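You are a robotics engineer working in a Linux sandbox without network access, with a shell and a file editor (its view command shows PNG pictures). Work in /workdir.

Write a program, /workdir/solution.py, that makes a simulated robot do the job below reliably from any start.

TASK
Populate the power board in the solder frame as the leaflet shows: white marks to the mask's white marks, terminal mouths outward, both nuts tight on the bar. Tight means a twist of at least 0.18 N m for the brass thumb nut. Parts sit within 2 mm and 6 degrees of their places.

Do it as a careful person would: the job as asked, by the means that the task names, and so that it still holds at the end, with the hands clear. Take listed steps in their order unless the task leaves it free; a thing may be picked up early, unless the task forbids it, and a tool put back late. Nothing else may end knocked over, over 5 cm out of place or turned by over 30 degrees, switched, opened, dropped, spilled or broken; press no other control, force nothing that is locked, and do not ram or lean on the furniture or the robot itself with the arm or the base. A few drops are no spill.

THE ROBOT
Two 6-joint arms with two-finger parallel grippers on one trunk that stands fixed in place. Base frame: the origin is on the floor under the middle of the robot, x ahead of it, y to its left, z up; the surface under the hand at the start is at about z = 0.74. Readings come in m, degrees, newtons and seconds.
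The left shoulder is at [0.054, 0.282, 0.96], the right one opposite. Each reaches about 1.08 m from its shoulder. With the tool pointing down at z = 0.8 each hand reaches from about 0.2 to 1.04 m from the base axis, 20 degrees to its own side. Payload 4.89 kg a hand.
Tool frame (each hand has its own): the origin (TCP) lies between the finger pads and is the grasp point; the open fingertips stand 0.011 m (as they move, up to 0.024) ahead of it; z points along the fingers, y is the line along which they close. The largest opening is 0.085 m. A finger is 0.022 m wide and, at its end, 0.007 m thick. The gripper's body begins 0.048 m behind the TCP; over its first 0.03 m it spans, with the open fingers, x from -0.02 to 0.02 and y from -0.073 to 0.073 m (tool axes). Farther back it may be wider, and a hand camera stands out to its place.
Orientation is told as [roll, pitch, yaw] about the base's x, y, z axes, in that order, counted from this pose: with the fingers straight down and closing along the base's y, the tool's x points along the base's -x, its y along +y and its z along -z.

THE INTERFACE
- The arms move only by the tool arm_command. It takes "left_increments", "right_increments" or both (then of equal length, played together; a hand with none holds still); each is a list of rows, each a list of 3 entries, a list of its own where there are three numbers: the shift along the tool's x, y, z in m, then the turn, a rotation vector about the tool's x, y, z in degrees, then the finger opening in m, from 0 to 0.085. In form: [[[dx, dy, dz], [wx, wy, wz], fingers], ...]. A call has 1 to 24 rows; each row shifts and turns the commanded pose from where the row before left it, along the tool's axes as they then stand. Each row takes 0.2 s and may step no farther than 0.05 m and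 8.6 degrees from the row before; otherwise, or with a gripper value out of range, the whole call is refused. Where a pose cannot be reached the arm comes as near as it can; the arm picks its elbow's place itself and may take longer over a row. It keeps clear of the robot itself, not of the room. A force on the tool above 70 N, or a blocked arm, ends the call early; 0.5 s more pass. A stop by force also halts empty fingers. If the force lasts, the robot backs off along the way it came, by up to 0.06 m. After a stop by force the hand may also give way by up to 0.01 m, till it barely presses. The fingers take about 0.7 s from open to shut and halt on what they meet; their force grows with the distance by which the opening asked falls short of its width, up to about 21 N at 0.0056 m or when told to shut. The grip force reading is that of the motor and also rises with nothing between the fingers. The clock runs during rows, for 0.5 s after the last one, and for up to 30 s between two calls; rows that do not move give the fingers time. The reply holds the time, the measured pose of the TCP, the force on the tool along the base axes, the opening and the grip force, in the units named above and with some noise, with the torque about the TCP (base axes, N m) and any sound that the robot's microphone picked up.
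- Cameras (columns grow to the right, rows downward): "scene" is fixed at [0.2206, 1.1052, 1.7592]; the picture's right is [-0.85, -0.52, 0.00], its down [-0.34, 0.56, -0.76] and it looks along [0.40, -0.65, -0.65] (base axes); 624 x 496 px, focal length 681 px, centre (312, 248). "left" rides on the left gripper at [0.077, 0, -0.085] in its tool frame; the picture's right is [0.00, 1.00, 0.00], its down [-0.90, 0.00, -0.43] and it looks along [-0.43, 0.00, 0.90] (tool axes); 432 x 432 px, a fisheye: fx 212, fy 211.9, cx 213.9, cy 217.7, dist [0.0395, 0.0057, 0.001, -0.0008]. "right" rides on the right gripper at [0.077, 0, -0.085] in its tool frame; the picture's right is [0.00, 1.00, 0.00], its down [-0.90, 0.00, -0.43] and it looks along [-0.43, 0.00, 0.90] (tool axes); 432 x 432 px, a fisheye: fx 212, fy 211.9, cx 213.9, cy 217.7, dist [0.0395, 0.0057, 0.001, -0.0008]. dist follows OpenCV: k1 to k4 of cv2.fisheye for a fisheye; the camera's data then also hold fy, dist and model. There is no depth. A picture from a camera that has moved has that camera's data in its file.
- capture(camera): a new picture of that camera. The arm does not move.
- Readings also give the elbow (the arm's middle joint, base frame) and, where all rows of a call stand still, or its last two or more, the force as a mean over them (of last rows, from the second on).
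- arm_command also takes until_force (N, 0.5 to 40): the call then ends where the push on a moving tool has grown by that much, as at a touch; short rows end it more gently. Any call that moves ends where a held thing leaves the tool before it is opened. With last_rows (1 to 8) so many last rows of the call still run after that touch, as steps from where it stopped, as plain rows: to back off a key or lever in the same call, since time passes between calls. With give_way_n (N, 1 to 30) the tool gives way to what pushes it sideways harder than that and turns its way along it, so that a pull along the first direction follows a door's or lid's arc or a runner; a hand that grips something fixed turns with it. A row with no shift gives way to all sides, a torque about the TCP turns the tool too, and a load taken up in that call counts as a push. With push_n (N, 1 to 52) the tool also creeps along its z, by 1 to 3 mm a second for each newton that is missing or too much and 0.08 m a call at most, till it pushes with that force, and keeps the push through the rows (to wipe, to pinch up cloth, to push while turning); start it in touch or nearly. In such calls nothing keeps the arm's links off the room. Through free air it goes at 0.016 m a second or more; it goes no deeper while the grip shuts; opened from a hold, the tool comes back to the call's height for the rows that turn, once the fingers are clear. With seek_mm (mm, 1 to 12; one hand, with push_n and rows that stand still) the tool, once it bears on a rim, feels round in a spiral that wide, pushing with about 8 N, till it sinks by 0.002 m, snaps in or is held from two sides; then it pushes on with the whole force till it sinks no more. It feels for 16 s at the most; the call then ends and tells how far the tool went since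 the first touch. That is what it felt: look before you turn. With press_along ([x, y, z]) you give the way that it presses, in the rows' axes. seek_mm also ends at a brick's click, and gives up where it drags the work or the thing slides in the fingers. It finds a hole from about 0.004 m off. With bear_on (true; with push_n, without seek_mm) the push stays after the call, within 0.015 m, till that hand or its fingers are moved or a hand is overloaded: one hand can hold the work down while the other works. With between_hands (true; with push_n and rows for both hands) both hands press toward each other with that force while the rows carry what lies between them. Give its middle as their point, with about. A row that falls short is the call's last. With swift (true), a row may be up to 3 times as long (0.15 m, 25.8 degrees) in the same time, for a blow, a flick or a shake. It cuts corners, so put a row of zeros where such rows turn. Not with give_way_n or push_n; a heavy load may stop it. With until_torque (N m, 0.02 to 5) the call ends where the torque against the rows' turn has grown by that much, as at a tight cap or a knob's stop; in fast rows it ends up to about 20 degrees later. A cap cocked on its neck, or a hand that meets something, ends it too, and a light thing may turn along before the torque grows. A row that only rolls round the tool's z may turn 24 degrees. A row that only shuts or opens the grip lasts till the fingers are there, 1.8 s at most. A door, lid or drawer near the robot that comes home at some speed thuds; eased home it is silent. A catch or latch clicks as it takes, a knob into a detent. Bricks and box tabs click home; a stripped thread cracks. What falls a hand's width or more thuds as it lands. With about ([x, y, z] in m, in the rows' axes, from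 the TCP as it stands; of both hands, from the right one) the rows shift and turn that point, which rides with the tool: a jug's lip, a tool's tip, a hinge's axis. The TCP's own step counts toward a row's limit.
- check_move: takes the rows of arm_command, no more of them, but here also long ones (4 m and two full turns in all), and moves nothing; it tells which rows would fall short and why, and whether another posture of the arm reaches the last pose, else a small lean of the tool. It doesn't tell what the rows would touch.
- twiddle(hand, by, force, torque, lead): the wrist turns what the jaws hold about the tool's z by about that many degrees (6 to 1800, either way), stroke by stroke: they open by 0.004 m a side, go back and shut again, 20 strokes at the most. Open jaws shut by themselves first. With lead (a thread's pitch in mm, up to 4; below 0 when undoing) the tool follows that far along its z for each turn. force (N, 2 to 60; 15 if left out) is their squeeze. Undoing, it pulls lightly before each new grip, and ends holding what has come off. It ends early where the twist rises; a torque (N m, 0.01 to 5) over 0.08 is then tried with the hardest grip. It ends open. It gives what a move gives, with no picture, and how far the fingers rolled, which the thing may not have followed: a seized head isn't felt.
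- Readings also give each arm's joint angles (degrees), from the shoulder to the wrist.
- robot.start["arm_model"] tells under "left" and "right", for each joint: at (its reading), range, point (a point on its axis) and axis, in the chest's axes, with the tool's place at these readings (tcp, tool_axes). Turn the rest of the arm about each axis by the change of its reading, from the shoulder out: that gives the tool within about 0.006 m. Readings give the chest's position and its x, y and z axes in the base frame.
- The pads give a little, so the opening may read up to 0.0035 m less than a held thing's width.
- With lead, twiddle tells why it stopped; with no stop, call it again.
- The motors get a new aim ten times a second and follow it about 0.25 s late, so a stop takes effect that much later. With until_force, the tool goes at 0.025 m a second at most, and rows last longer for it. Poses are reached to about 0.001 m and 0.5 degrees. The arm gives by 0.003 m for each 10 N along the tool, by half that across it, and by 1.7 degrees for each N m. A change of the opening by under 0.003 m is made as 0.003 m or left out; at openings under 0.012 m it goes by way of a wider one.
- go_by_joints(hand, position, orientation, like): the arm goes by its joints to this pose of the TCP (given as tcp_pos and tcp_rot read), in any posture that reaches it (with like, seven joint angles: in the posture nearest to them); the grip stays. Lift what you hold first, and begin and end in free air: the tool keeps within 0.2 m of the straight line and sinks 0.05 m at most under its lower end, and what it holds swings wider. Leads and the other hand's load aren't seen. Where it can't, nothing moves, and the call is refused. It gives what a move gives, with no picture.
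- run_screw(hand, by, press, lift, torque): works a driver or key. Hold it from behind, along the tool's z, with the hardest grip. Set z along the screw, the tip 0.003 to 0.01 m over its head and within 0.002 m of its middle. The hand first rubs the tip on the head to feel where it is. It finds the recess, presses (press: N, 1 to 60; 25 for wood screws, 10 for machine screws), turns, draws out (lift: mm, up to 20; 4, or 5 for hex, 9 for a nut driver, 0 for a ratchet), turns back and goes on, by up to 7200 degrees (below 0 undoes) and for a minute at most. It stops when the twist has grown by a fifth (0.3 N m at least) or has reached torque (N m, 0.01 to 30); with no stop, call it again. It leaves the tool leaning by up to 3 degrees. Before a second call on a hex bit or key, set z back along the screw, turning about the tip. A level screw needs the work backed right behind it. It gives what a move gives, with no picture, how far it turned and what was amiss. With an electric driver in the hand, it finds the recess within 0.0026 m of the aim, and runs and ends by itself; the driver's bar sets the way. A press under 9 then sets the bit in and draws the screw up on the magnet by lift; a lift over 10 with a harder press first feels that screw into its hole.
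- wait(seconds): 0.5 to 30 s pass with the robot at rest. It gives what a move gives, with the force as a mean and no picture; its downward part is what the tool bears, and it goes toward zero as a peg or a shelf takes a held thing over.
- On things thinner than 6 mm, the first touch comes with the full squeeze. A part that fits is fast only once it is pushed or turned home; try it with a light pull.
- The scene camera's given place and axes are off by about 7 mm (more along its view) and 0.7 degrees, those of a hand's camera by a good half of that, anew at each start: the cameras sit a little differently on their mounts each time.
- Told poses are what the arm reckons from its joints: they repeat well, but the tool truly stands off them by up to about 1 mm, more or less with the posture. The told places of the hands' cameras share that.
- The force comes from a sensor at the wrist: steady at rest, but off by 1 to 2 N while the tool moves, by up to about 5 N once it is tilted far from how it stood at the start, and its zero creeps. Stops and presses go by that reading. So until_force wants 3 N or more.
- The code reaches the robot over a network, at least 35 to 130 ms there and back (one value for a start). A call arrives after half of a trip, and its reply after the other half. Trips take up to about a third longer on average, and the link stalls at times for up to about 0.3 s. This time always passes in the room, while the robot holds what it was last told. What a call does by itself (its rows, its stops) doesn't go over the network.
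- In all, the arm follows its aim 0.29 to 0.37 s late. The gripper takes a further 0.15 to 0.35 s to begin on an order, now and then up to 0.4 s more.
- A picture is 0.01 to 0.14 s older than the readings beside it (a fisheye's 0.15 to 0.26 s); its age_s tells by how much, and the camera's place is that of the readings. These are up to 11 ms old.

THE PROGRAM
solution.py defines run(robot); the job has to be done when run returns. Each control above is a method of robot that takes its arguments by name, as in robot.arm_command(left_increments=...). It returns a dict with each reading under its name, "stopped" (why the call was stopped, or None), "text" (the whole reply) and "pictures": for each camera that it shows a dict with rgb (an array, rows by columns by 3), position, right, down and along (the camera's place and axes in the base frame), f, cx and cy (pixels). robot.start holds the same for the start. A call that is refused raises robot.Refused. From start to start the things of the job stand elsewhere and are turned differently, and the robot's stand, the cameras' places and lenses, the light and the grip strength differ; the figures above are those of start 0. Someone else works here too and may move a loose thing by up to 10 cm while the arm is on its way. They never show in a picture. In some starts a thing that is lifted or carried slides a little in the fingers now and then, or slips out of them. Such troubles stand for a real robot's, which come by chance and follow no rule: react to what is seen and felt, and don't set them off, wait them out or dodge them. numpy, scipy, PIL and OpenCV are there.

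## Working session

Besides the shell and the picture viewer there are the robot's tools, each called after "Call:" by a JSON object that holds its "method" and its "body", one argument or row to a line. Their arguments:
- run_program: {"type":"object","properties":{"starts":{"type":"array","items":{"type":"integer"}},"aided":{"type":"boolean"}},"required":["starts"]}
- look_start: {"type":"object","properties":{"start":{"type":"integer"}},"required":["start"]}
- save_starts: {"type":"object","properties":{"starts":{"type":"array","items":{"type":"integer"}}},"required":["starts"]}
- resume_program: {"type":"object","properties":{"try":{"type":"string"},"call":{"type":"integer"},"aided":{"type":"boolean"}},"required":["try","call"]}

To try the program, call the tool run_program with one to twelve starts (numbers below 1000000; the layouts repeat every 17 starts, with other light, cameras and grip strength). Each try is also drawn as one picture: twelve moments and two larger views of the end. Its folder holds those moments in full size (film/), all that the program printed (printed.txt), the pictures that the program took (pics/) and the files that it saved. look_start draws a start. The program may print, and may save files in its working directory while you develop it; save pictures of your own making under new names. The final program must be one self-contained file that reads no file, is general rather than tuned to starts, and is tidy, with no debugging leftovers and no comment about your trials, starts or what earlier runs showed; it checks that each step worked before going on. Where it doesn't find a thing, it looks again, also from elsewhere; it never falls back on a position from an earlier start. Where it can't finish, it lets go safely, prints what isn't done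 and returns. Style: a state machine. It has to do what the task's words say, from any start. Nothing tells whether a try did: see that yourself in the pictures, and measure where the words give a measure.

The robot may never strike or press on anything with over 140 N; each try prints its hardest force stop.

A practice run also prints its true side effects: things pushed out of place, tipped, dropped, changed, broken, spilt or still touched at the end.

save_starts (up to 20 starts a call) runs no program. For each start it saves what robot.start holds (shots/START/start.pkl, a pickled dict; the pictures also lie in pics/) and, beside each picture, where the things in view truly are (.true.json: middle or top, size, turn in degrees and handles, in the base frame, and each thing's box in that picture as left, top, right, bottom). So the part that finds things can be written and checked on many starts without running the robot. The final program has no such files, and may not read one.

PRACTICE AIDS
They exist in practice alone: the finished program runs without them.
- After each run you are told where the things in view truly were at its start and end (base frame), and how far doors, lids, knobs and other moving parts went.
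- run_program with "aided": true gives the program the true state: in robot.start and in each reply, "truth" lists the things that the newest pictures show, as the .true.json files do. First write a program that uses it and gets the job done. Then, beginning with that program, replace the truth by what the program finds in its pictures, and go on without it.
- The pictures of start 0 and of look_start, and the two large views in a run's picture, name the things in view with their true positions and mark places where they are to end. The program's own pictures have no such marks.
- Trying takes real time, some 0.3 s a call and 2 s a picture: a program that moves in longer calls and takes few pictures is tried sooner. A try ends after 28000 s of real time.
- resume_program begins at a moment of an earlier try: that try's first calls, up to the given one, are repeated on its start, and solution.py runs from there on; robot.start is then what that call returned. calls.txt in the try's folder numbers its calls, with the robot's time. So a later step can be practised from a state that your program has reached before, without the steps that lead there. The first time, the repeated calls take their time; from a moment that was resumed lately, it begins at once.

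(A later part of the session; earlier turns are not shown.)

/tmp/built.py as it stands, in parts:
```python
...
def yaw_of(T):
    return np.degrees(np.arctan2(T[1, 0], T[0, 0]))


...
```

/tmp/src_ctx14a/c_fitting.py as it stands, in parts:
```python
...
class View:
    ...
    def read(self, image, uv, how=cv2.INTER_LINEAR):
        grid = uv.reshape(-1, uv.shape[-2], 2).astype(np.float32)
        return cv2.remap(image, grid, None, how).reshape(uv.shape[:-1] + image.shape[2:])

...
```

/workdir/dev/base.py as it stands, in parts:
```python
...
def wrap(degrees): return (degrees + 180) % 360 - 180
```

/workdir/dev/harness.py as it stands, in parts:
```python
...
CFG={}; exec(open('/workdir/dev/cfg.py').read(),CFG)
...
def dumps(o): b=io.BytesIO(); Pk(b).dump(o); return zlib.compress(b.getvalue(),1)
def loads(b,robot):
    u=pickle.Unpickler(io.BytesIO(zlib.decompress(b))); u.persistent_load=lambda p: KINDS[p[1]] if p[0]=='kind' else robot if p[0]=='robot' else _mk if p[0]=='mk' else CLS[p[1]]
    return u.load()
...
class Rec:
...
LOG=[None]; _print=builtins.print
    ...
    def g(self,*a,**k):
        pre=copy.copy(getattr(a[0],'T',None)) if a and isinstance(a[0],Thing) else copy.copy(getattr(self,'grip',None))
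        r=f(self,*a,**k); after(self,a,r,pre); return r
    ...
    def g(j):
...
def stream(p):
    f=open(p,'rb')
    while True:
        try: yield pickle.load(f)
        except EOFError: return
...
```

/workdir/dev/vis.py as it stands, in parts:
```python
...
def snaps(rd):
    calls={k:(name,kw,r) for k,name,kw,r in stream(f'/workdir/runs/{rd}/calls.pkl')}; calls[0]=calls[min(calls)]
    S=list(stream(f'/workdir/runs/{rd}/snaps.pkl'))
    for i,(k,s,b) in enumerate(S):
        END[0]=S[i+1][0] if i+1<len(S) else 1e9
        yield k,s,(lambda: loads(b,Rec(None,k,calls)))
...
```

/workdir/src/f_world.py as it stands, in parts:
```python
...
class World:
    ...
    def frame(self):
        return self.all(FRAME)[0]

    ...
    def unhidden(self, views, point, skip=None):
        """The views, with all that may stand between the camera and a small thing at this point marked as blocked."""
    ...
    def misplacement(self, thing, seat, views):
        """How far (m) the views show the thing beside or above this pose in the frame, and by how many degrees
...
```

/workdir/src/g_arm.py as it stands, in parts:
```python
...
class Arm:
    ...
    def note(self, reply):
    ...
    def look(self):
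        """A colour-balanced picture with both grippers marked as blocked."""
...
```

View /workdir/v/a.png

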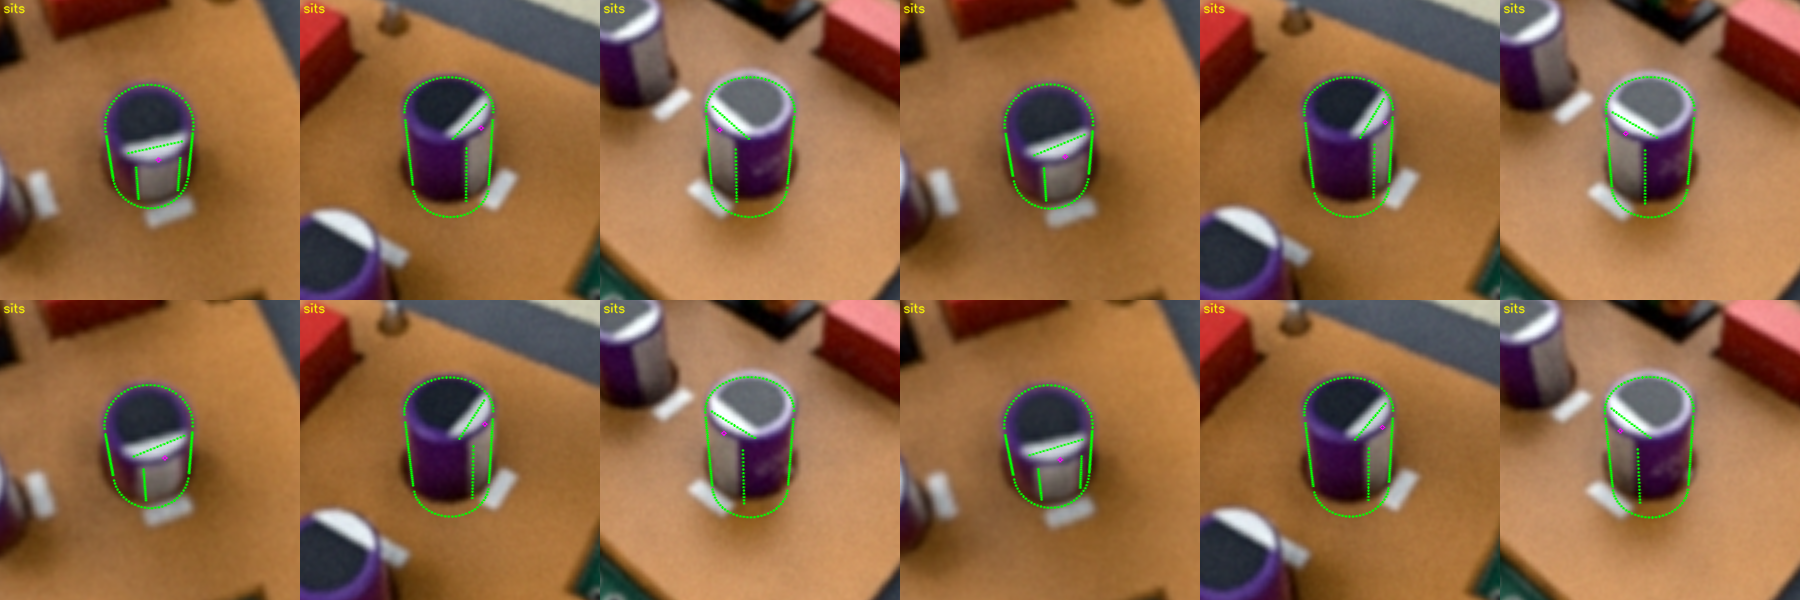

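```bash
cd /workdir; cat > /tmp/y0.py <<'EOF'
exec(open('/workdir/dev/harness.py').read()); LOG[0]=io.StringIO()
import sys,re; CFG.pop('STOP')
END={'045_start117':(-87,[(.918,.132,4),(.92,.095,3),(.881,.012,93),(.883,-.026,1)]),
'045_start119':(-90,[(.938,.181,0),(.938,.144,0),(.895,.063,93),(.895,.025,0)]),
'045_start123':(-90,[(.937,.192,0),(.937,.229,0),(.894,.112,88),(.894,.074,-1)]),
'045_start127':(-90,[(.888,.093,0),(.887,.13,-1),(.844,-.027,2),(.845,.011,90)]),
'045_start129':(-90,[(.937,.169,0),(.937,.132,-1),(.894,.052,90),(.893,.014,0)]),
'045_start130':(86,[(.845,.108,178),(.848,.145,177),(.897,.223,-94),(.899,.261,169)]),
'045_start131':(-90,[(.879,.142,2),(.879,.105,1),(.836,.024,88),(.836,-.014,2)]),
'045_start133':(-77,[(.888,.16,11),(.897,.124,13),(.873,.035,103),(.881,-.002,14)])}
out=[]
for rd in sys.argv[2:]:
    try: S=list(stream(f'/workdir/runs/{rd}/snaps.pkl'))
    except Exception as e: continue
    idx=[]
    for i,(k,s,b) in enumerate(S[:-1]):
        if s=='check':
            try: j=loads(b,None)
            except Exception as e: break
            if j.thing.kind.borders: idx.append((i,k,S[i+1][0],S[i+1][1],j))
    if not idx: continue
    C={k:(name,kw,r) for k,name,kw,r in stream(f'/workdir/runs/{rd}/calls.pkl') if any(a<=k<=b for _,a,b,_,_ in idx)}
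    for i,a,b,nxt,j in idx:
        views=[]; truth=None
        for k in range(a+1,b+1):
            name,kw,r=C[k]
            if name=='arm_command':
                for arm in j.arms.values():
                    if arm.side+'_increments' in kw: arm.note(r)
            else:
                rr=dict(r,pictures={c:dict(p,rgb=cv2.imdecode(p['rgb'],1)) for c,p in r['pictures'].items()})
                arm=j.arms[kw['camera']]; arm.robot=type('R',(),dict(capture=staticmethod(lambda camera,rr=rr: rr)))()
                views.append(arm.look()); truth=r.get('truth') or truth
        if len(views)<3: continue
        views=views[-3:]; g=j.world.frame.T@j.goal
        if truth:
            t=min(truth,key=lambda t:np.linalg.norm(np.array(t['centre'])[:2]-g[:2,3])); yaw=t['yaw']
            if t['tilt']>5 or 'capacitor' not in t['name']: continue
        elif rd in END and nxt=='choose': yaw=min(END[rd][1],key=lambda e:np.hypot(e[0]-g[0,3],e[1]-g[1,3]))[2]
        elif rd=='045_start130' and a in (721,735,749): yaw={721:170.2,735:177.1,749:172.0}[a]
        else: continue
        for arm in j.arms.values(): arm.robot=None
        off=j.world.misplacement(j.thing,j.goal,views)
        if not off or abs(wrap(yaw-yaw_of(j.thing.T)))>30: continue
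        vs=j.world.unhidden(views,j.thing.at,j.thing)
        for v in vs: v.arm=None
        out.append((rd,a,j.thing.kind.name,j.thing.T,vs,yaw))
        _print(rd,a,j.thing.kind.name[:5],'err %.1f'%wrap(yaw_of(j.thing.T)-yaw),flush=True)
        pickle.dump(dumps(out[-1]),open(sys.argv[1],'ab'))
EOF
sed -n '/^class View/,/^class Body/p' src/c_fitting.py | head -130; rm -f /tmp/ys*.pkl; (timeout 400 python3 /tmp/y0.py /tmp/ys1.pkl $(ls runs | grep -E '^045') $(ls runs | grep -E '^04[012]') > /tmp/y1.txt 2>&1 & timeout 400 python3 /tmp/y0.py /tmp/ys2.pkl $(ls runs | grep -E '^03[4-7]') > /tmp/y2.txt 2>&1 ; wait); wc -l /tmp/y1.txt /tmp/y2.txt; tail -3 /tmp/y1.txt /tmp/y2.txt; ls -la /tmp/ys*
```

```text
class View:
    """One picture of a hand camera with its pose, and the part of it that nothing blocks."""

    def __init__(self, picture, mount=np.eye(4)):
        self.rgb = picture["rgb"].astype(np.float32)
        self.maps = {}
        u, _, vt = np.linalg.svd(np.array([picture[k] for k in ("right", "down", "along")], float).T)
        self.told = pose(u @ vt, picture["position"])
        self.focal = float(picture["f"]), float(picture["fy"])
        self.middle = float(picture["cx"]), float(picture["cy"])
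        self.bend = [float(k) for k in picture["dist"]]
        self.free = np.zeros(self.rgb.shape[:2], np.uint8)
        cv2.circle(self.free, tuple(np.round(self.middle).astype(int)), int(self.focal[0] * 1.08), 1, -1)
        self.free[:4] = self.free[-4:] = self.free[:, :4] = self.free[:, -4:] = 0
        self.mount(mount)

    def mount(self, correction):
        self.T = self.told @ correction
        self.eye = self.T[:3, 3]

    def moved(self, step):
        """The same picture, as if the camera had been carried along by this step."""
        other = copy.copy(self)
        other.told = step @ self.told
        other.mount(inv(self.told) @ self.T)
        return other

    def table_tint(self, start, widths):
        """The logs of the table's red and blue over its green, and its green, as this camera shows them."""
        sample = cv2.blur(self.rgb, (3, 3))[::4, ::4][self.free[::4, ::4] > 0]
        sample = sample[sample.min(1) > 70]
        tint, found, green = np.log(sample[:, ::2] / sample[:, 1:2]), start, 185.0
        for width in widths:
            near = np.linalg.norm(tint - found, axis=1) < width
            if near.sum() > 400:
                found, green = np.median(tint[near], 0), np.median(sample[near, 1])
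        return found, green

    def balance(self, cast):
        """Scale the colours so that the table gets its standard colour."""
        green = self.table_tint(cast, (0.04, 0.03))[1]
        self.rgb *= (TABLE_COLOUR / green / np.exp([cast[0], 0, cast[1]])).astype(np.float32)

    def map(self, name):
        """A picture-sized map: "light", its log "shade", "ridge" (thin light lines) or the evidence for colours."""
        if name not in self.maps:
            if name == "light":
                self.maps[name] = self.rgb.min(2)
            elif name == "shade":
                self.maps[name] = np.log(self.map("light") + 15)
            elif name == "ridge":
                thin = cv2.morphologyEx(self.map("light"), cv2.MORPH_TOPHAT, np.ones((5, 5), np.uint8))
                self.maps[name] = cv2.dilate(thin, cv2.getStructuringElement(cv2.MORPH_CROSS, (3, 3)))
            else:
                self.maps[name] = colour_evidence(cv2.GaussianBlur(self.rgb, (0, 0), 0.6), name)
            for old in list(self.maps)[:-5]:
                del self.maps[old]
        return self.maps[name]

    def pixels(self, Q):
        """Where points given in the camera's frame show."""
        x, y = Q[..., 0], Q[..., 1]
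        r = np.sqrt(x * x + y * y) + 1e-12
        off = np.minimum(np.arctan2(r, Q[..., 2]), 1.9)
        t, (k1, k2, k3, k4) = off * off, self.bend
        scale = off * (1 + t * (k1 + t * (k2 + t * (k3 + t * k4)))) / r
        return np.stack([x * scale * self.focal[0] + self.middle[0], y * scale * self.focal[1] + self.middle[1]], -1)

    def project(self, points):
        kind = np.float32 if points.size > 9000 else float
        return self.pixels((points.astype(kind) - self.eye.astype(kind)) @ self.T[:3, :3].astype(kind))

    def without(self, bodies, margin=2):
        """The same view with the pixels of these convex bodies marked as blocked."""
        other = copy.copy(self)
        other.free = self.free.copy()
        for corners in bodies:
            if put(inv(self.T), corners)[:, 2].max() > 0.005:
                rim = self.project(along_loop(hull_seen_from(corners, self.eye), 1.5 * MM)[0])
                rim = [np.round(rim * 8).astype(np.int32)]
                cv2.fillPoly(other.free, rim, 0, shift=3)
                cv2.polylines(other.free, rim, True, 0, 2 * margin + 1, shift=3)
        return other

    def read(self, image, uv, how=cv2.INTER_LINEAR):
        grid = uv.reshape(-1, uv.shape[-2], 2).astype(np.float32)
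        return cv2.remap(image, grid, None, how).reshape(uv.shape[:-1] + image.shape[2:])

    def clear(self, uv):
        return self.read(self.free, uv, cv2.INTER_NEAREST) > 0

    def find_edges(self, T, piece, reach):
        """Search across each model edge for the picture's edge: (points, normals, offsets, number sought)."""
        points, way, outward = piece.edges(put(inv(T), self.eye))
        if not len(points):
            return points, np.zeros((0, 2)), np.zeros(0), 0
        uv = self.project(put(T, points))
        along = unit(self.project(put(T, points + 1e-4 * way)) - uv)
        normal = along[:, ::-1] * [1, -1]
        normal *= np.sign(np.sum(normal * (self.project(put(T, points + 1e-4 * outward)) - uv), 1))[:, None]
        s = np.arange(-reach - 1, reach + 1.01, 0.5)
        line = uv[:, None] + s[:, None] * normal[:, None]
        colours = sum(self.read(self.rgb, line + k * along[:, None], cv2.INTER_CUBIC) for k in (-1, 0, 1)) / 3
        change = colours[:, :-2] - colours[:, 2:]
        rise = np.linalg.norm(change, axis=2) if piece.tone is None else change @ unit(np.array(piece.tone))
        inner = rise[:, 1:-1]
        peaks = inner * (inner >= rise[:, :-2]) * (inner >= rise[:, 2:]) * self.clear(line)[:, 2:-2]
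        best = np.argmax(peaks * np.exp(-0.7 * (s[2:-2] / reach) ** 2), 1)
        rows = np.arange(len(best))
        a, b, c = rise[rows, best], rise[rows, best + 1], rise[rows, best + 2]
        offset = s[best + 2] + 0.25 * np.clip((a - c) / np.minimum(a - 2 * b + c, -1e-6), -1, 1)
        seen = self.clear(uv)
        ok = seen & (peaks[rows, best] > 7)
        return points[ok], normal[ok], (np.sum(normal * uv, 1) + offset)[ok], int(seen.sum())


def fit_outline(views, pieces, place, spread, reaches_px=(5, 3, 2, 1.5), mount=None):
    """Fit parameters so that the model's edges meet the pictures' edges.

    place(x, k) is the model's pose for view k and spread the prior deviation of each parameter;
    mount(x), if given, is the camera's correction. Returns x and the share of edge points that agree.
    """
    spread = np.asarray(spread, float)
    x, share = np.zeros(len(spread)), 0.0

    def camera(view, x):
        return view.T if mount is None else view.told @ mount(x)

    def misfit(x):
        return np.concatenate([np.sum(view.pixels(put(inv(camera(view, x)) @ place(x, k), points)) * normal, 1) - level
  75 /tmp/y1.txt
  67 /tmp/y2.txt
 142 total
-rw-r--r-- 1 agent agent 293341291 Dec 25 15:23 /tmp/ys1.pkl
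-rw-r--r-- 1 agent agent 262451925 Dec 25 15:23 /tmp/ys2.pkl
tail: option used in invalid context -- 3
```

```bash
cd /workdir && grep -n "def fit_part" -A62 src/f_world.py && grep -n "def confirm" -A50 src/f_world.py
```

```text
265:    def fit_part(self, thing, views):
266-        """Refit a part where it was last seen; False if the pictures do not all show it there."""
267-        views = self.outline_views(views_of(thing.at, views, 5), thing)
268-        if not views:
269-            return True
270-        T, share = refine(thing.kind, thing.T, views, thing.doubt + MM, 60 * thing.doubt, (3, 2, 1.5))
271-        looks = likeness(thing.kind, T, views).min()
272-        if share + 0.2 * looks < 0.57 or looks < 0.15:
273-            return False
274-        thing.T = T
275-        return True
276-
277-    def has_room(self, kind, T, ground):
278-        """Can a part be at this pose without sinking into the ground or into what is known to stand there?"""
279-        corners, at = np.vstack(kind.solids), T[:3, 3]
280-        near = [thing for thing in self.things
281-                if thing.distance(at) < 0.02 and (thing.kind in LARGE or thing.doubt < ROUGH)]
282-        return (put(T, corners)[:, 2].min() > TABLE + cv2.erode(ground, disc(0.006))[chart_cells(at)] - 0.012
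283-                and not any(thing.kind in (BOARD, MASK) and thing.covers(at) for thing in near)
284-                and not any(inside(body, at[None], MM)[0] or inside(body, put(T, 0.5 * corners), -2 * MM).any()
285-                            for thing in near for body in thing.bodies()[thing.kind is MASK:]))
286-
287-    def identify(self, colour, point, views, doubt):
288-        """The part of this colour that best explains what shows near a point, or None."""
289-        views = views_of(point, views)
290-        if len(views) < 2:
291-            return None
292-        views_at = partial(self.unhidden, views)
293-        ground = self.ground()
294-        levels = [float(image[chart_cells(point)]) for image in (ground, cv2.dilate(ground, disc(0.016)))]
295-        fits = [(*locate_part(kind, views_at, point, *levels), kind) for kind in PARTS
296-                if kind.shades[0] == colour or kind in (PURPLE, TERMINAL, NUT) and colour == "black"]
297-        T, merit, kind = max(fits, key=lambda fit: fit[1])
298-        if merit < (1.0 if doubt == FINE else 0.92) or not self.has_room(kind, T, ground):
299-            return None
300-        thing = Thing(kind, T, doubt)
301-        thing.merit = merit
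302-        thing.T, thing.sureness = orient(kind, T, views_at(thing.at))
303-        return thing
304-
305-    def spots(self, views, colour, centre, radius, faintest=0.43):
306-        """The middles of the patches within the radius that have this colour and no known cause."""
307-        ground = self.ground() + 0.008
308-        points = chart_points(ground)
309-        area = (np.linalg.norm(points[..., :2] - centre[:2], axis=2) < radius) & (points[..., 0] < FARTHEST)
310-        known = [body for thing in self.things if thing.distance(centre) < radius + 0.05
311-                 for body, shade in zip(thing.bodies(), thing.kind.shades)
312-                 if thing.kind in PARTS or set(shade.split()) & set(colour.split())]
313-        evidence = chart([view.without(known, 3) for view in views], ground, colour, 0.55 if radius > 0.5 else 0.3)
314-        area &= cv2.erode(self.table.astype(np.uint8), disc(0.01)) > 0
315-        patches = cv2.morphologyEx(((evidence > 0) & area).astype(np.float32), cv2.MORPH_CLOSE, disc(0.002))
316-        smooth = cv2.GaussianBlur(patches, (0, 0), 2.8)
317-        peaks = (smooth > faintest) & (smooth >= cv2.dilate(smooth, disc(0.014)))
318-        return points[peaks][np.argsort(-smooth[peaks])]
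319-
320-    def find_parts(self, views, centre, radius, close=0.0):
321-        """Add the parts that show within the radius and are not known yet; the views are close-ups up to close."""
322-        for colour in dict.fromkeys(kind.colour for kind in (FILM, PURPLE, TRANSFORMER, NUT, CHOKE, BIG, TERMINAL)):
323-            tried = []
324-            for point in self.spots(views, colour, centre, radius):
325-                if (all(thing.distance(point) > 0.004 for thing in self.things if thing.kind in PARTS)
326-                        and all(np.linalg.norm(point - other) > 0.012 for other in tried)):
327-                    tried.append(point)
202:    def confirm(self, thing, view):
203-        """Is the thing still where it was seen? Its place is set right by this one view."""
204-        views = self.uncovered([view], thing) if thing.kind in LARGE else self.unhidden([view], thing.at, thing)
205-        T, share = refine(thing.kind, thing.T, views, (MM, MM, 0.3 * MM), (0.005, 0.005, 0.02))
206-        looks = 0.1 if thing.kind in LARGE else likeness(thing.kind, T, views)[0]
207-        if share + 0.2 * looks < 0.52 or looks < 0.05 or outline_gap(thing.kind, T, thing.T) > 3.5 * MM:
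208-            return False
209-        thing.T = T
210-        return True
211-
212-    def fit_sunk(self, thing, views, askew=False):
213-        """Fit a part that stands in a window or on a post, or may hang there askew; False if it is not there."""
214-        kind, outlines = thing.kind, self.outline_views(views, thing)
215-        T, share = refine(kind, thing.T, outlines, (0.3 * MM, 0.3 * MM, 2 * MM), 0.02, (6, 4, 3, 2, 1.5))
216-        leans = [(0, 0)] + [(12, way) for way in range(0, 360, 60)]
217-        for lift, (lean, way) in product((3, 7) if askew and share < 0.6 else (), leans):
218-            start = nudged(thing.T, np.r_[0, 0, lift * MM, np.radians(lean) * around(float(way))])
219-            other, more = refine(kind, start, outlines, 2 * MM, 0.1)
220-            T, share = (other, more - 0.12) if more - 0.12 > share else (T, share)
221-        if share < (0.45 if len(views) == 1 else 0.37) or likeness(kind, T, outlines).mean() < 0:
222-            return False
223-        views, trust = self.unhidden(views, thing.at, thing), 0.3 * (kind is TERMINAL and not askew)
224-        thing.T, thing.sureness = (T, 9.0) if kind is NUT else orient(kind, T, views, trust)
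225-        return True
226-
227-    def misplacement(self, thing, seat, views):
228-        """How far (m) the views show the thing beside or above this pose in the frame, and by how many degrees
229-        turned; None if they don't show it there."""
230-        kind = thing.kind
231-        thing.T = self.frame.T @ seat
232-        self.fit_frame(views)
233-        goal = thing.T = self.frame.T @ seat
234-        if kind in LARGE:
235-            T, share = self.fit_leaning(thing, views, 1.5 * MM, 0.02, 0.003, (6, 4, 3, 2, 1.5))
236-            if share < 0.35:
237-                return None
238-            thing.T, thing.sureness = T, 9.0
239-        elif not self.fit_sunk(thing, views):
240-            return None
241-        off = put(thing.T, kind.solids[0]) - put(goal, kind.solids[0]) if kind in LARGE else [thing.at - goal[:3, 3]]
242-        return (max(np.linalg.norm(np.mean(off, 0)[:2]), np.max(off, 0)[2] - MM),
243-                min(angle_between(thing.T @ turn(Z, yaw), goal) for yaw in kind.alike))
244-
245-    def find_large(self, kind, views, heights=(0.0,)):
246-        """Look for the things of a large kind on the whole table, lying at about one of these heights."""
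247-        self.things = [thing for thing in self.things if thing.kind is not kind]
248-        charts = [np.where(self.table, chart(views, height + kind.solids[0][:, 2].max() - kind.bottom, kind.colour), -1)
249-                  .astype(np.float32) for height in heights]
250-        fit = self.fit_loose if len(heights) > 1 else partial(self.fit_large, rough=True)
251-        for _ in range(LARGE[kind]):
252-            rivals = []
```

```bash
cd /workdir && cat src/e_finding.py
```

```text
# ---------------------------------------------------------------- finding things in pictures

CHART_CORNER, CHART_STEP, CHART_SHAPE = np.array([0.48, -0.72]), 0.002, (400, 780)
CHART_GRID = (np.stack(np.indices(CHART_SHAPE), -1) * CHART_STEP + CHART_CORNER).astype(np.float32)


def chart_points(height):
    return np.dstack([CHART_GRID, np.zeros(CHART_SHAPE, np.float32) + np.float32(TABLE + height)])


def chart_cells(points):
    """The (row, column) of the table chart under each point."""
    cells = np.round((np.asarray(points)[..., :2] - CHART_CORNER) / CHART_STEP).astype(int)
    return tuple(np.clip(cells[..., i], 0, CHART_SHAPE[i] - 1) for i in (0, 1))


def chart(views, height, colour, flattest=0.55):
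    """The evidence for a colour at some height over the table, from all views; steep views count most."""
    points = chart_points(height)
    total, weights = np.zeros(CHART_SHAPE, np.float32), np.full(CHART_SHAPE, 2e-3, np.float32)
    for view in views:
        near = np.argwhere(unit(view.eye - points[::4, ::4])[..., 2] > flattest) * 4
        if len(near):
            part = tuple(slice(near[:, i].min(), near[:, i].max() + 1) for i in (0, 1))
            uv = view.project(points[part])
            weight = view.clear(uv) * np.maximum(unit(view.eye - points[part])[..., 2] - flattest, 0) ** 2
            weights[part] += weight
            total[part] += weight * view.read(view.map(colour), uv)
    return total / weights


def paint(image, T, corners, value=1.0, margin=0.0):
    """Fill the outline of a convex body, seen from above, into a chart."""
    cells = ((put(T, corners)[:, :2] - CHART_CORNER) / CHART_STEP)[:, ::-1]
    rim = [np.round(cells[hull_order(cells)] * 8).astype(np.int32)]
    cv2.fillPoly(image, rim, value, shift=3)
    if margin:
        cv2.polylines(image, rim, True, value, int(2 * margin / CHART_STEP) + 1, shift=3)


def disc(radius):
    return cv2.getStructuringElement(cv2.MORPH_ELLIPSE, (2 * int(round(radius / CHART_STEP)) + 1,) * 2)


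def match_shape(evidence, filled, empty, yaws):
    """The level pose at which some solids best cover the evidence and others stay off it, and how well (up to 1)."""
    half = 2 * int(np.abs(np.vstack(empty)[:, :2]).max() / CHART_STEP * 0.72) + 1
    middle = CHART_CORNER + (half - 0.5) * CHART_STEP

    def coarse(image):
        return cv2.resize(image, None, fx=0.5, fy=0.5, interpolation=cv2.INTER_AREA)

    best, evidence = (None, -9.0), coarse(evidence)
    for yaw in yaws:
        shapes = np.zeros((2, 2 * half, 2 * half), np.float32)
        for shape, solids in zip(shapes, (filled, empty)):
            for solid in solids:
                paint(shape, flat(*middle, 0, yaw), solid)
        on, off = coarse(shapes[0]), coarse(np.maximum(shapes[1] - shapes[0], 0))
        kernel = 0.65 * on / on.sum() - 0.35 * off / off.sum()
        score = cv2.filter2D(evidence, -1, kernel, borderType=cv2.BORDER_CONSTANT)
        cell = np.unravel_index(np.argmax(score), score.shape)
        if score[cell] > best[1]:
            best = (flat(*(CHART_CORNER + (2 * np.array(cell) + 0.5) * CHART_STEP), TABLE, yaw), score[cell])
    return best


def match_flat(kind, evidence):
    """Where a large flat thing (its first solids) lies on a chart of its colour, but for a half turn."""
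    wider = [solid + np.sign(solid - solid.mean(0)) * 0.012 for solid in kind.solids[:4]]
    T, score = match_shape(evidence, kind.solids[:4], wider, np.arange(0, 180, 3))
    return shift(0, 0, -kind.bottom) @ T, score


def trace_bar(views, centre):
    """Rough poses of the bar near a point, however it leans: along the line through what is blue in all views."""
    points = np.stack(np.indices((120, 120, 22)), -1).reshape(120, -1, 3) * 0.003 + [*(centre[:2] - 0.18), TABLE]
    votes = 0
    for view in views:
        uv = view.project(points)
        votes = votes + view.clear(uv) * np.where(view.read(view.map(BAR.colour), uv) > -0.3, 1, -3)
    cloud = points[votes >= 3]
    if len(cloud) < 200:
        return []
    pairs = np.random.default_rng(0).choice(cloud, (150, 2))
    cloud = max((cloud[np.linalg.norm(np.cross(cloud - a, unit(b - a)), axis=1) < 0.01]
                 for a, b in pairs if np.linalg.norm(b - a) > 0.03), key=len, default=cloud)
    middle = cloud.mean(0)
    along = np.linalg.svd(cloud - middle, full_matrices=False)[2][0]
    ends, across = np.percentile((cloud - middle) @ along, (0.5, 99.5)), unit(np.cross(Z, along))
    T = axes(across, np.cross(along, across), middle)
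    return [T @ shift(x, 0, 0) @ turn(X, roll) for x in ends + BAR.corners[:, 0].max() * np.array([1, -1])
            for roll in (0, 45)]


def nudged(T, x):
    """The pose, shifted and turned about its own origin by a small step along the outer axes."""
    return pose(twist(x)[:3, :3] @ T[:3, :3], T[:3, 3] + x[:3])


def refine(kind, T, views, play, lean, reaches_px=(4, 3, 2, 1.5)):
    """Fit a pose to the edges, free by about play (m) along and lean (rad) about the base's axes."""
    spread = np.r_[np.broadcast_to(play, 3), np.broadcast_to(lean, 3)]
    x, share = fit_outline(views, kind.edges, lambda x, k: nudged(T, x), spread, reaches_px)
    return nudged(T, x), share


def orient(kind, T, views, trust=0.0):
    """Of the poses with this outline, the one that the cues speak for, and by how much over any unlike one."""
    if not kind.cues:
        return T, 9.0
    poses = T @ kind.turns
    alike = np.array([turn(Z, yaw)[:3, :3] for yaw in kind.alike])

    def nearness(P):
        traces = np.einsum("kij,nij->kn", P[:3, :3] @ alike, poses[:, :3, :3]).max(0)
        return np.maximum(1 - np.arccos(np.clip((traces - 1) / 2, -1, 1)) / 0.7, 0)

    votes = sum(cue.judge(views, poses) for cue in kind.cues) + trust * nearness(T) - 1e-3 * (np.arange(len(poses)) > 0)
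    best = poses[np.argmax(votes)]
    lead = votes.max() - votes[nearness(best) == 0].max()
    if kind.borders:
        yaws = np.arange(-28, 28.5)
        best, turns = T if trust and angle_between(best, T) < 32 else best, np.array([turn(Z, yaw) for yaw in yaws])
        contrast = sum(border.contrast(view, poses) for view in views
                       for poses in [refine(kind, best, [view], 0.15 * MM, 1e-4, (2, 1.5))[0] @ turns]
                       for border in kind.borders)
        best = best @ turns[np.argmax(np.convolve(contrast, [0.25, 0.5, 0.25], "same") - 0.08 * (yaws / 12) ** 2)]
    return best, lead


def inside(corners, points, margin=0.0):
    planes = ConvexHull(corners).equations
    near = ((points >= corners.min(0) - margin) & (points <= corners.max(0) + margin)).all(-1)
    near[near] = (points[near] @ planes[:, :-1].T + planes[:, -1]).max(-1) <= margin
    return near


VOXEL = 1.5 * MM


@lru_cache
def postures_of(kind):
    """The ways a part may lie or lean: rotations, leans, the origin's height, and voxels just in and outside it."""
    cloud = np.random.default_rng(0).uniform(-0.026, 0.026, (20000, 3))
    depth = [np.any([inside(solid, cloud, margin * MM) for solid in kind.solids], 0) for margin in (-3, -1, 2, 4)]
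    tips = [(0, 0)] + [(lean, way) for lean in (14, 28) for way in range(0, 360, 60)]
    ways = [(turn(Z, yaw) @ turn(around(float(way)), lean) @ rest, lean) for rest in kind.rests
            for yaw in range(0, 1 if kind.round and abs(rest[2, 2]) > 0.99 else 180 if kind.cues else 360, 15)
            for lean, way in tips]
    probes = [np.array([np.round(put(R, points) / VOXEL) for R, _ in ways], np.int32)
              for points in (cloud[depth[1] & ~depth[0]][:70], cloud[depth[3] & ~depth[2]][:50])]
    heights = np.array([-put(R, np.vstack(kind.solids))[:, 2].min() for R, _ in ways])
    return [R for R, _ in ways], np.array([lean for _, lean in ways]), heights, *probes


class Fill:
    """How well a part, in each of its postures, fills the space near a point that has its colour in all views."""

    def __init__(self, kind, views, near, floor, ground):
        self.kind, self.views, self.floor, self.ground = kind, views, floor, ground
        self.corner, shape = np.r_[near[:2] - 0.042, TABLE - 0.012], (58, 58, int((ground + 0.066) / VOXEL) + 2)
        voxels = (np.stack(np.indices(shape), -1) * VOXEL + self.corner).reshape(shape[0], -1, 3).astype(np.float32)
        total, seen, least = 0.0, 0.3, np.where(voxels[..., 2] < TABLE + floor, -1, 1)
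        for view in views:
            uv = view.project(voxels)
            value, clear = view.read(view.map(kind.printed), uv), view.clear(uv)
            total, seen, least = total + value * clear, seen + clear, np.minimum(least, np.where(clear, value, 1))
        self.fill, self.spill = (total / seen).ravel().astype(np.float32), least.ravel().astype(np.float32)
        self.strides = np.array([shape[1] * shape[2], shape[2], 1], np.int32)
        self.area = block(*[range(20, 38, 2)] * 2, range(shape[2])).astype(np.int32)
        self.rotations, self.leans, self.heights, self.within, self.without = postures_of(kind)

    def best_place(self, k, cells, low, high):
        """The score and the pose at the best of these cells for posture k, its foot between two heights."""
        lift = self.corner[2] + cells[:, 2] * VOXEL - TABLE - self.heights[k]
        cells = cells[(lift > low - VOXEL / 2) & (lift <= high + VOXEL / 2)]
        if not len(cells):
            return -9.0, np.eye(4)
        start = (cells @ self.strides)[:, None]
        score = (self.fill.take(start + self.within[k] @ self.strides, mode="clip").mean(1)
                 - 0.5 * self.spill.take(start + self.without[k] @ self.strides, mode="clip").mean(1))
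        at = self.corner + cells[np.argmax(score)] * VOXEL
        at[2] = TABLE + self.heights[k] + low if low == high else at[2]
        return score.max() - 0.002 * self.leans[k], shift(at) @ self.rotations[k]

    def best_few(self, poses, shifts, count):
        """Of these poses, each with its best shift: the unlike ones whose outlines suit the pictures best."""
        scores = np.array([likeness(self.kind, T, self.views, shifts).mean(0) for T in poses])
        chosen = []
        for k in np.argsort(-scores.max(1)):
            T = shift(shifts[np.argmax(scores[k])]) @ poses[k]
            if len(chosen) < count and all(outline_gap(self.kind, T, other) > 0.0028 for other in chosen):
                chosen.append(T)
        return chosen

    def resting(self):
        """Rough poses at which the part lies flat on the floor or on the ground beside it, or stands on its leads."""
        kind, floors = self.kind, (self.floor, self.ground)[:1 + (self.ground > self.floor + 0.004)]
        rests = list(product(floors, kind.rests)) + [(self.floor + LEAD * MM, kind.rests[0])] * (not kind.round)
        poses = [self.best_place(k, self.area, height, height)[1] for k in np.flatnonzero(self.leans == 0)
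                 for height, rest in rests if np.allclose(self.rotations[k][2], rest[2])]
        return self.best_few(poses, block(*[range(-3, 4)] * 2, [0]) * VOXEL, 4)

    def leaning(self):
        """Rough poses at which the part may lean on something as high as the ground."""
        span = (-0.0015, self.ground + 0.006)
        T = max((self.best_place(k, self.area, *span) for k in np.flatnonzero(self.leans == 0)), key=itemgetter(0))[1]
        cells = (np.round((T[:3, 3] - self.corner) / VOXEL) + block(*[range(-3, 4)] * 3)).astype(np.int32)
        places = sorted((self.best_place(k, cells, *span) for k in range(len(self.leans))), key=itemgetter(0))
        return self.best_few([T for _, T in places[-60:]], block(*[range(-1, 2)] * 3) * VOXEL, 4)


def outline_gap(kind, A, B, ways=unit(np.random.default_rng(1).normal(size=(60, 3)))):
    """How far apart the surfaces of a part at two poses lie at most."""
    a, b = ((put(T, np.vstack(kind.solids)) @ ways.T).max(0) for T in (A, B))
    return abs(a - b).max()


def likeness(kind, T, views, shifts=0 * Z):
    """For each view (and each shift of the part), from -1 to 1: does its colour fill its outline and end there?"""
    hull, marks = Body(np.vstack([edge.corners for edge in kind.edges]) / MM, step=2.0), []
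    for view in views:
        points, _, outward = hull.edges(put(inv(T), view.eye))
        rings = np.stack([points * 0.3, points * 0.65, points - 1.5 * MM * outward, points + 2.2 * MM * outward])
        uv = view.project(put(T, rings) + shifts[..., None, None, :])
        value, clear = view.read(view.map(kind.printed), uv), view.clear(uv)
        marks.append(np.sum(value * clear * [[0.15], [0.2], [0.3], [-0.35]], (-2, -1))
                     / len(points) / np.maximum(clear.mean((-2, -1)), 0.5))
    return np.array(marks)


def locate_part(kind, views_at, near, floor, ground):
    """The best pose of a part of this kind near a point, and its merit (above 1 for a good fit).

    views_at(point) gives the views with all that may hide a thing at that point marked as blocked.
    """
    def fit(T, bonus, *freedom):
        views = views_at(T[:3, 3])
        T, share = refine(kind, T, views, *freedom)
        return T, share + bonus + likeness(kind, T, views).mean()

    fill = Fill(kind, views_at(near + (ground - floor) * Z), near, floor, ground)
    fits = [fit(T, 0.1, (0.002, 0.002, 0.0002), (0.005, 0.005, 0.12)) for T in fill.resting()]
    if 0.6 < max(merit for _, merit in fits) < 1.65:
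        fits += [fit(T, 0.0, 0.002, 0.12, (3, 2, 1.5)) for T in fill.leaning()]
    return max(fits, key=itemgetter(1))
```

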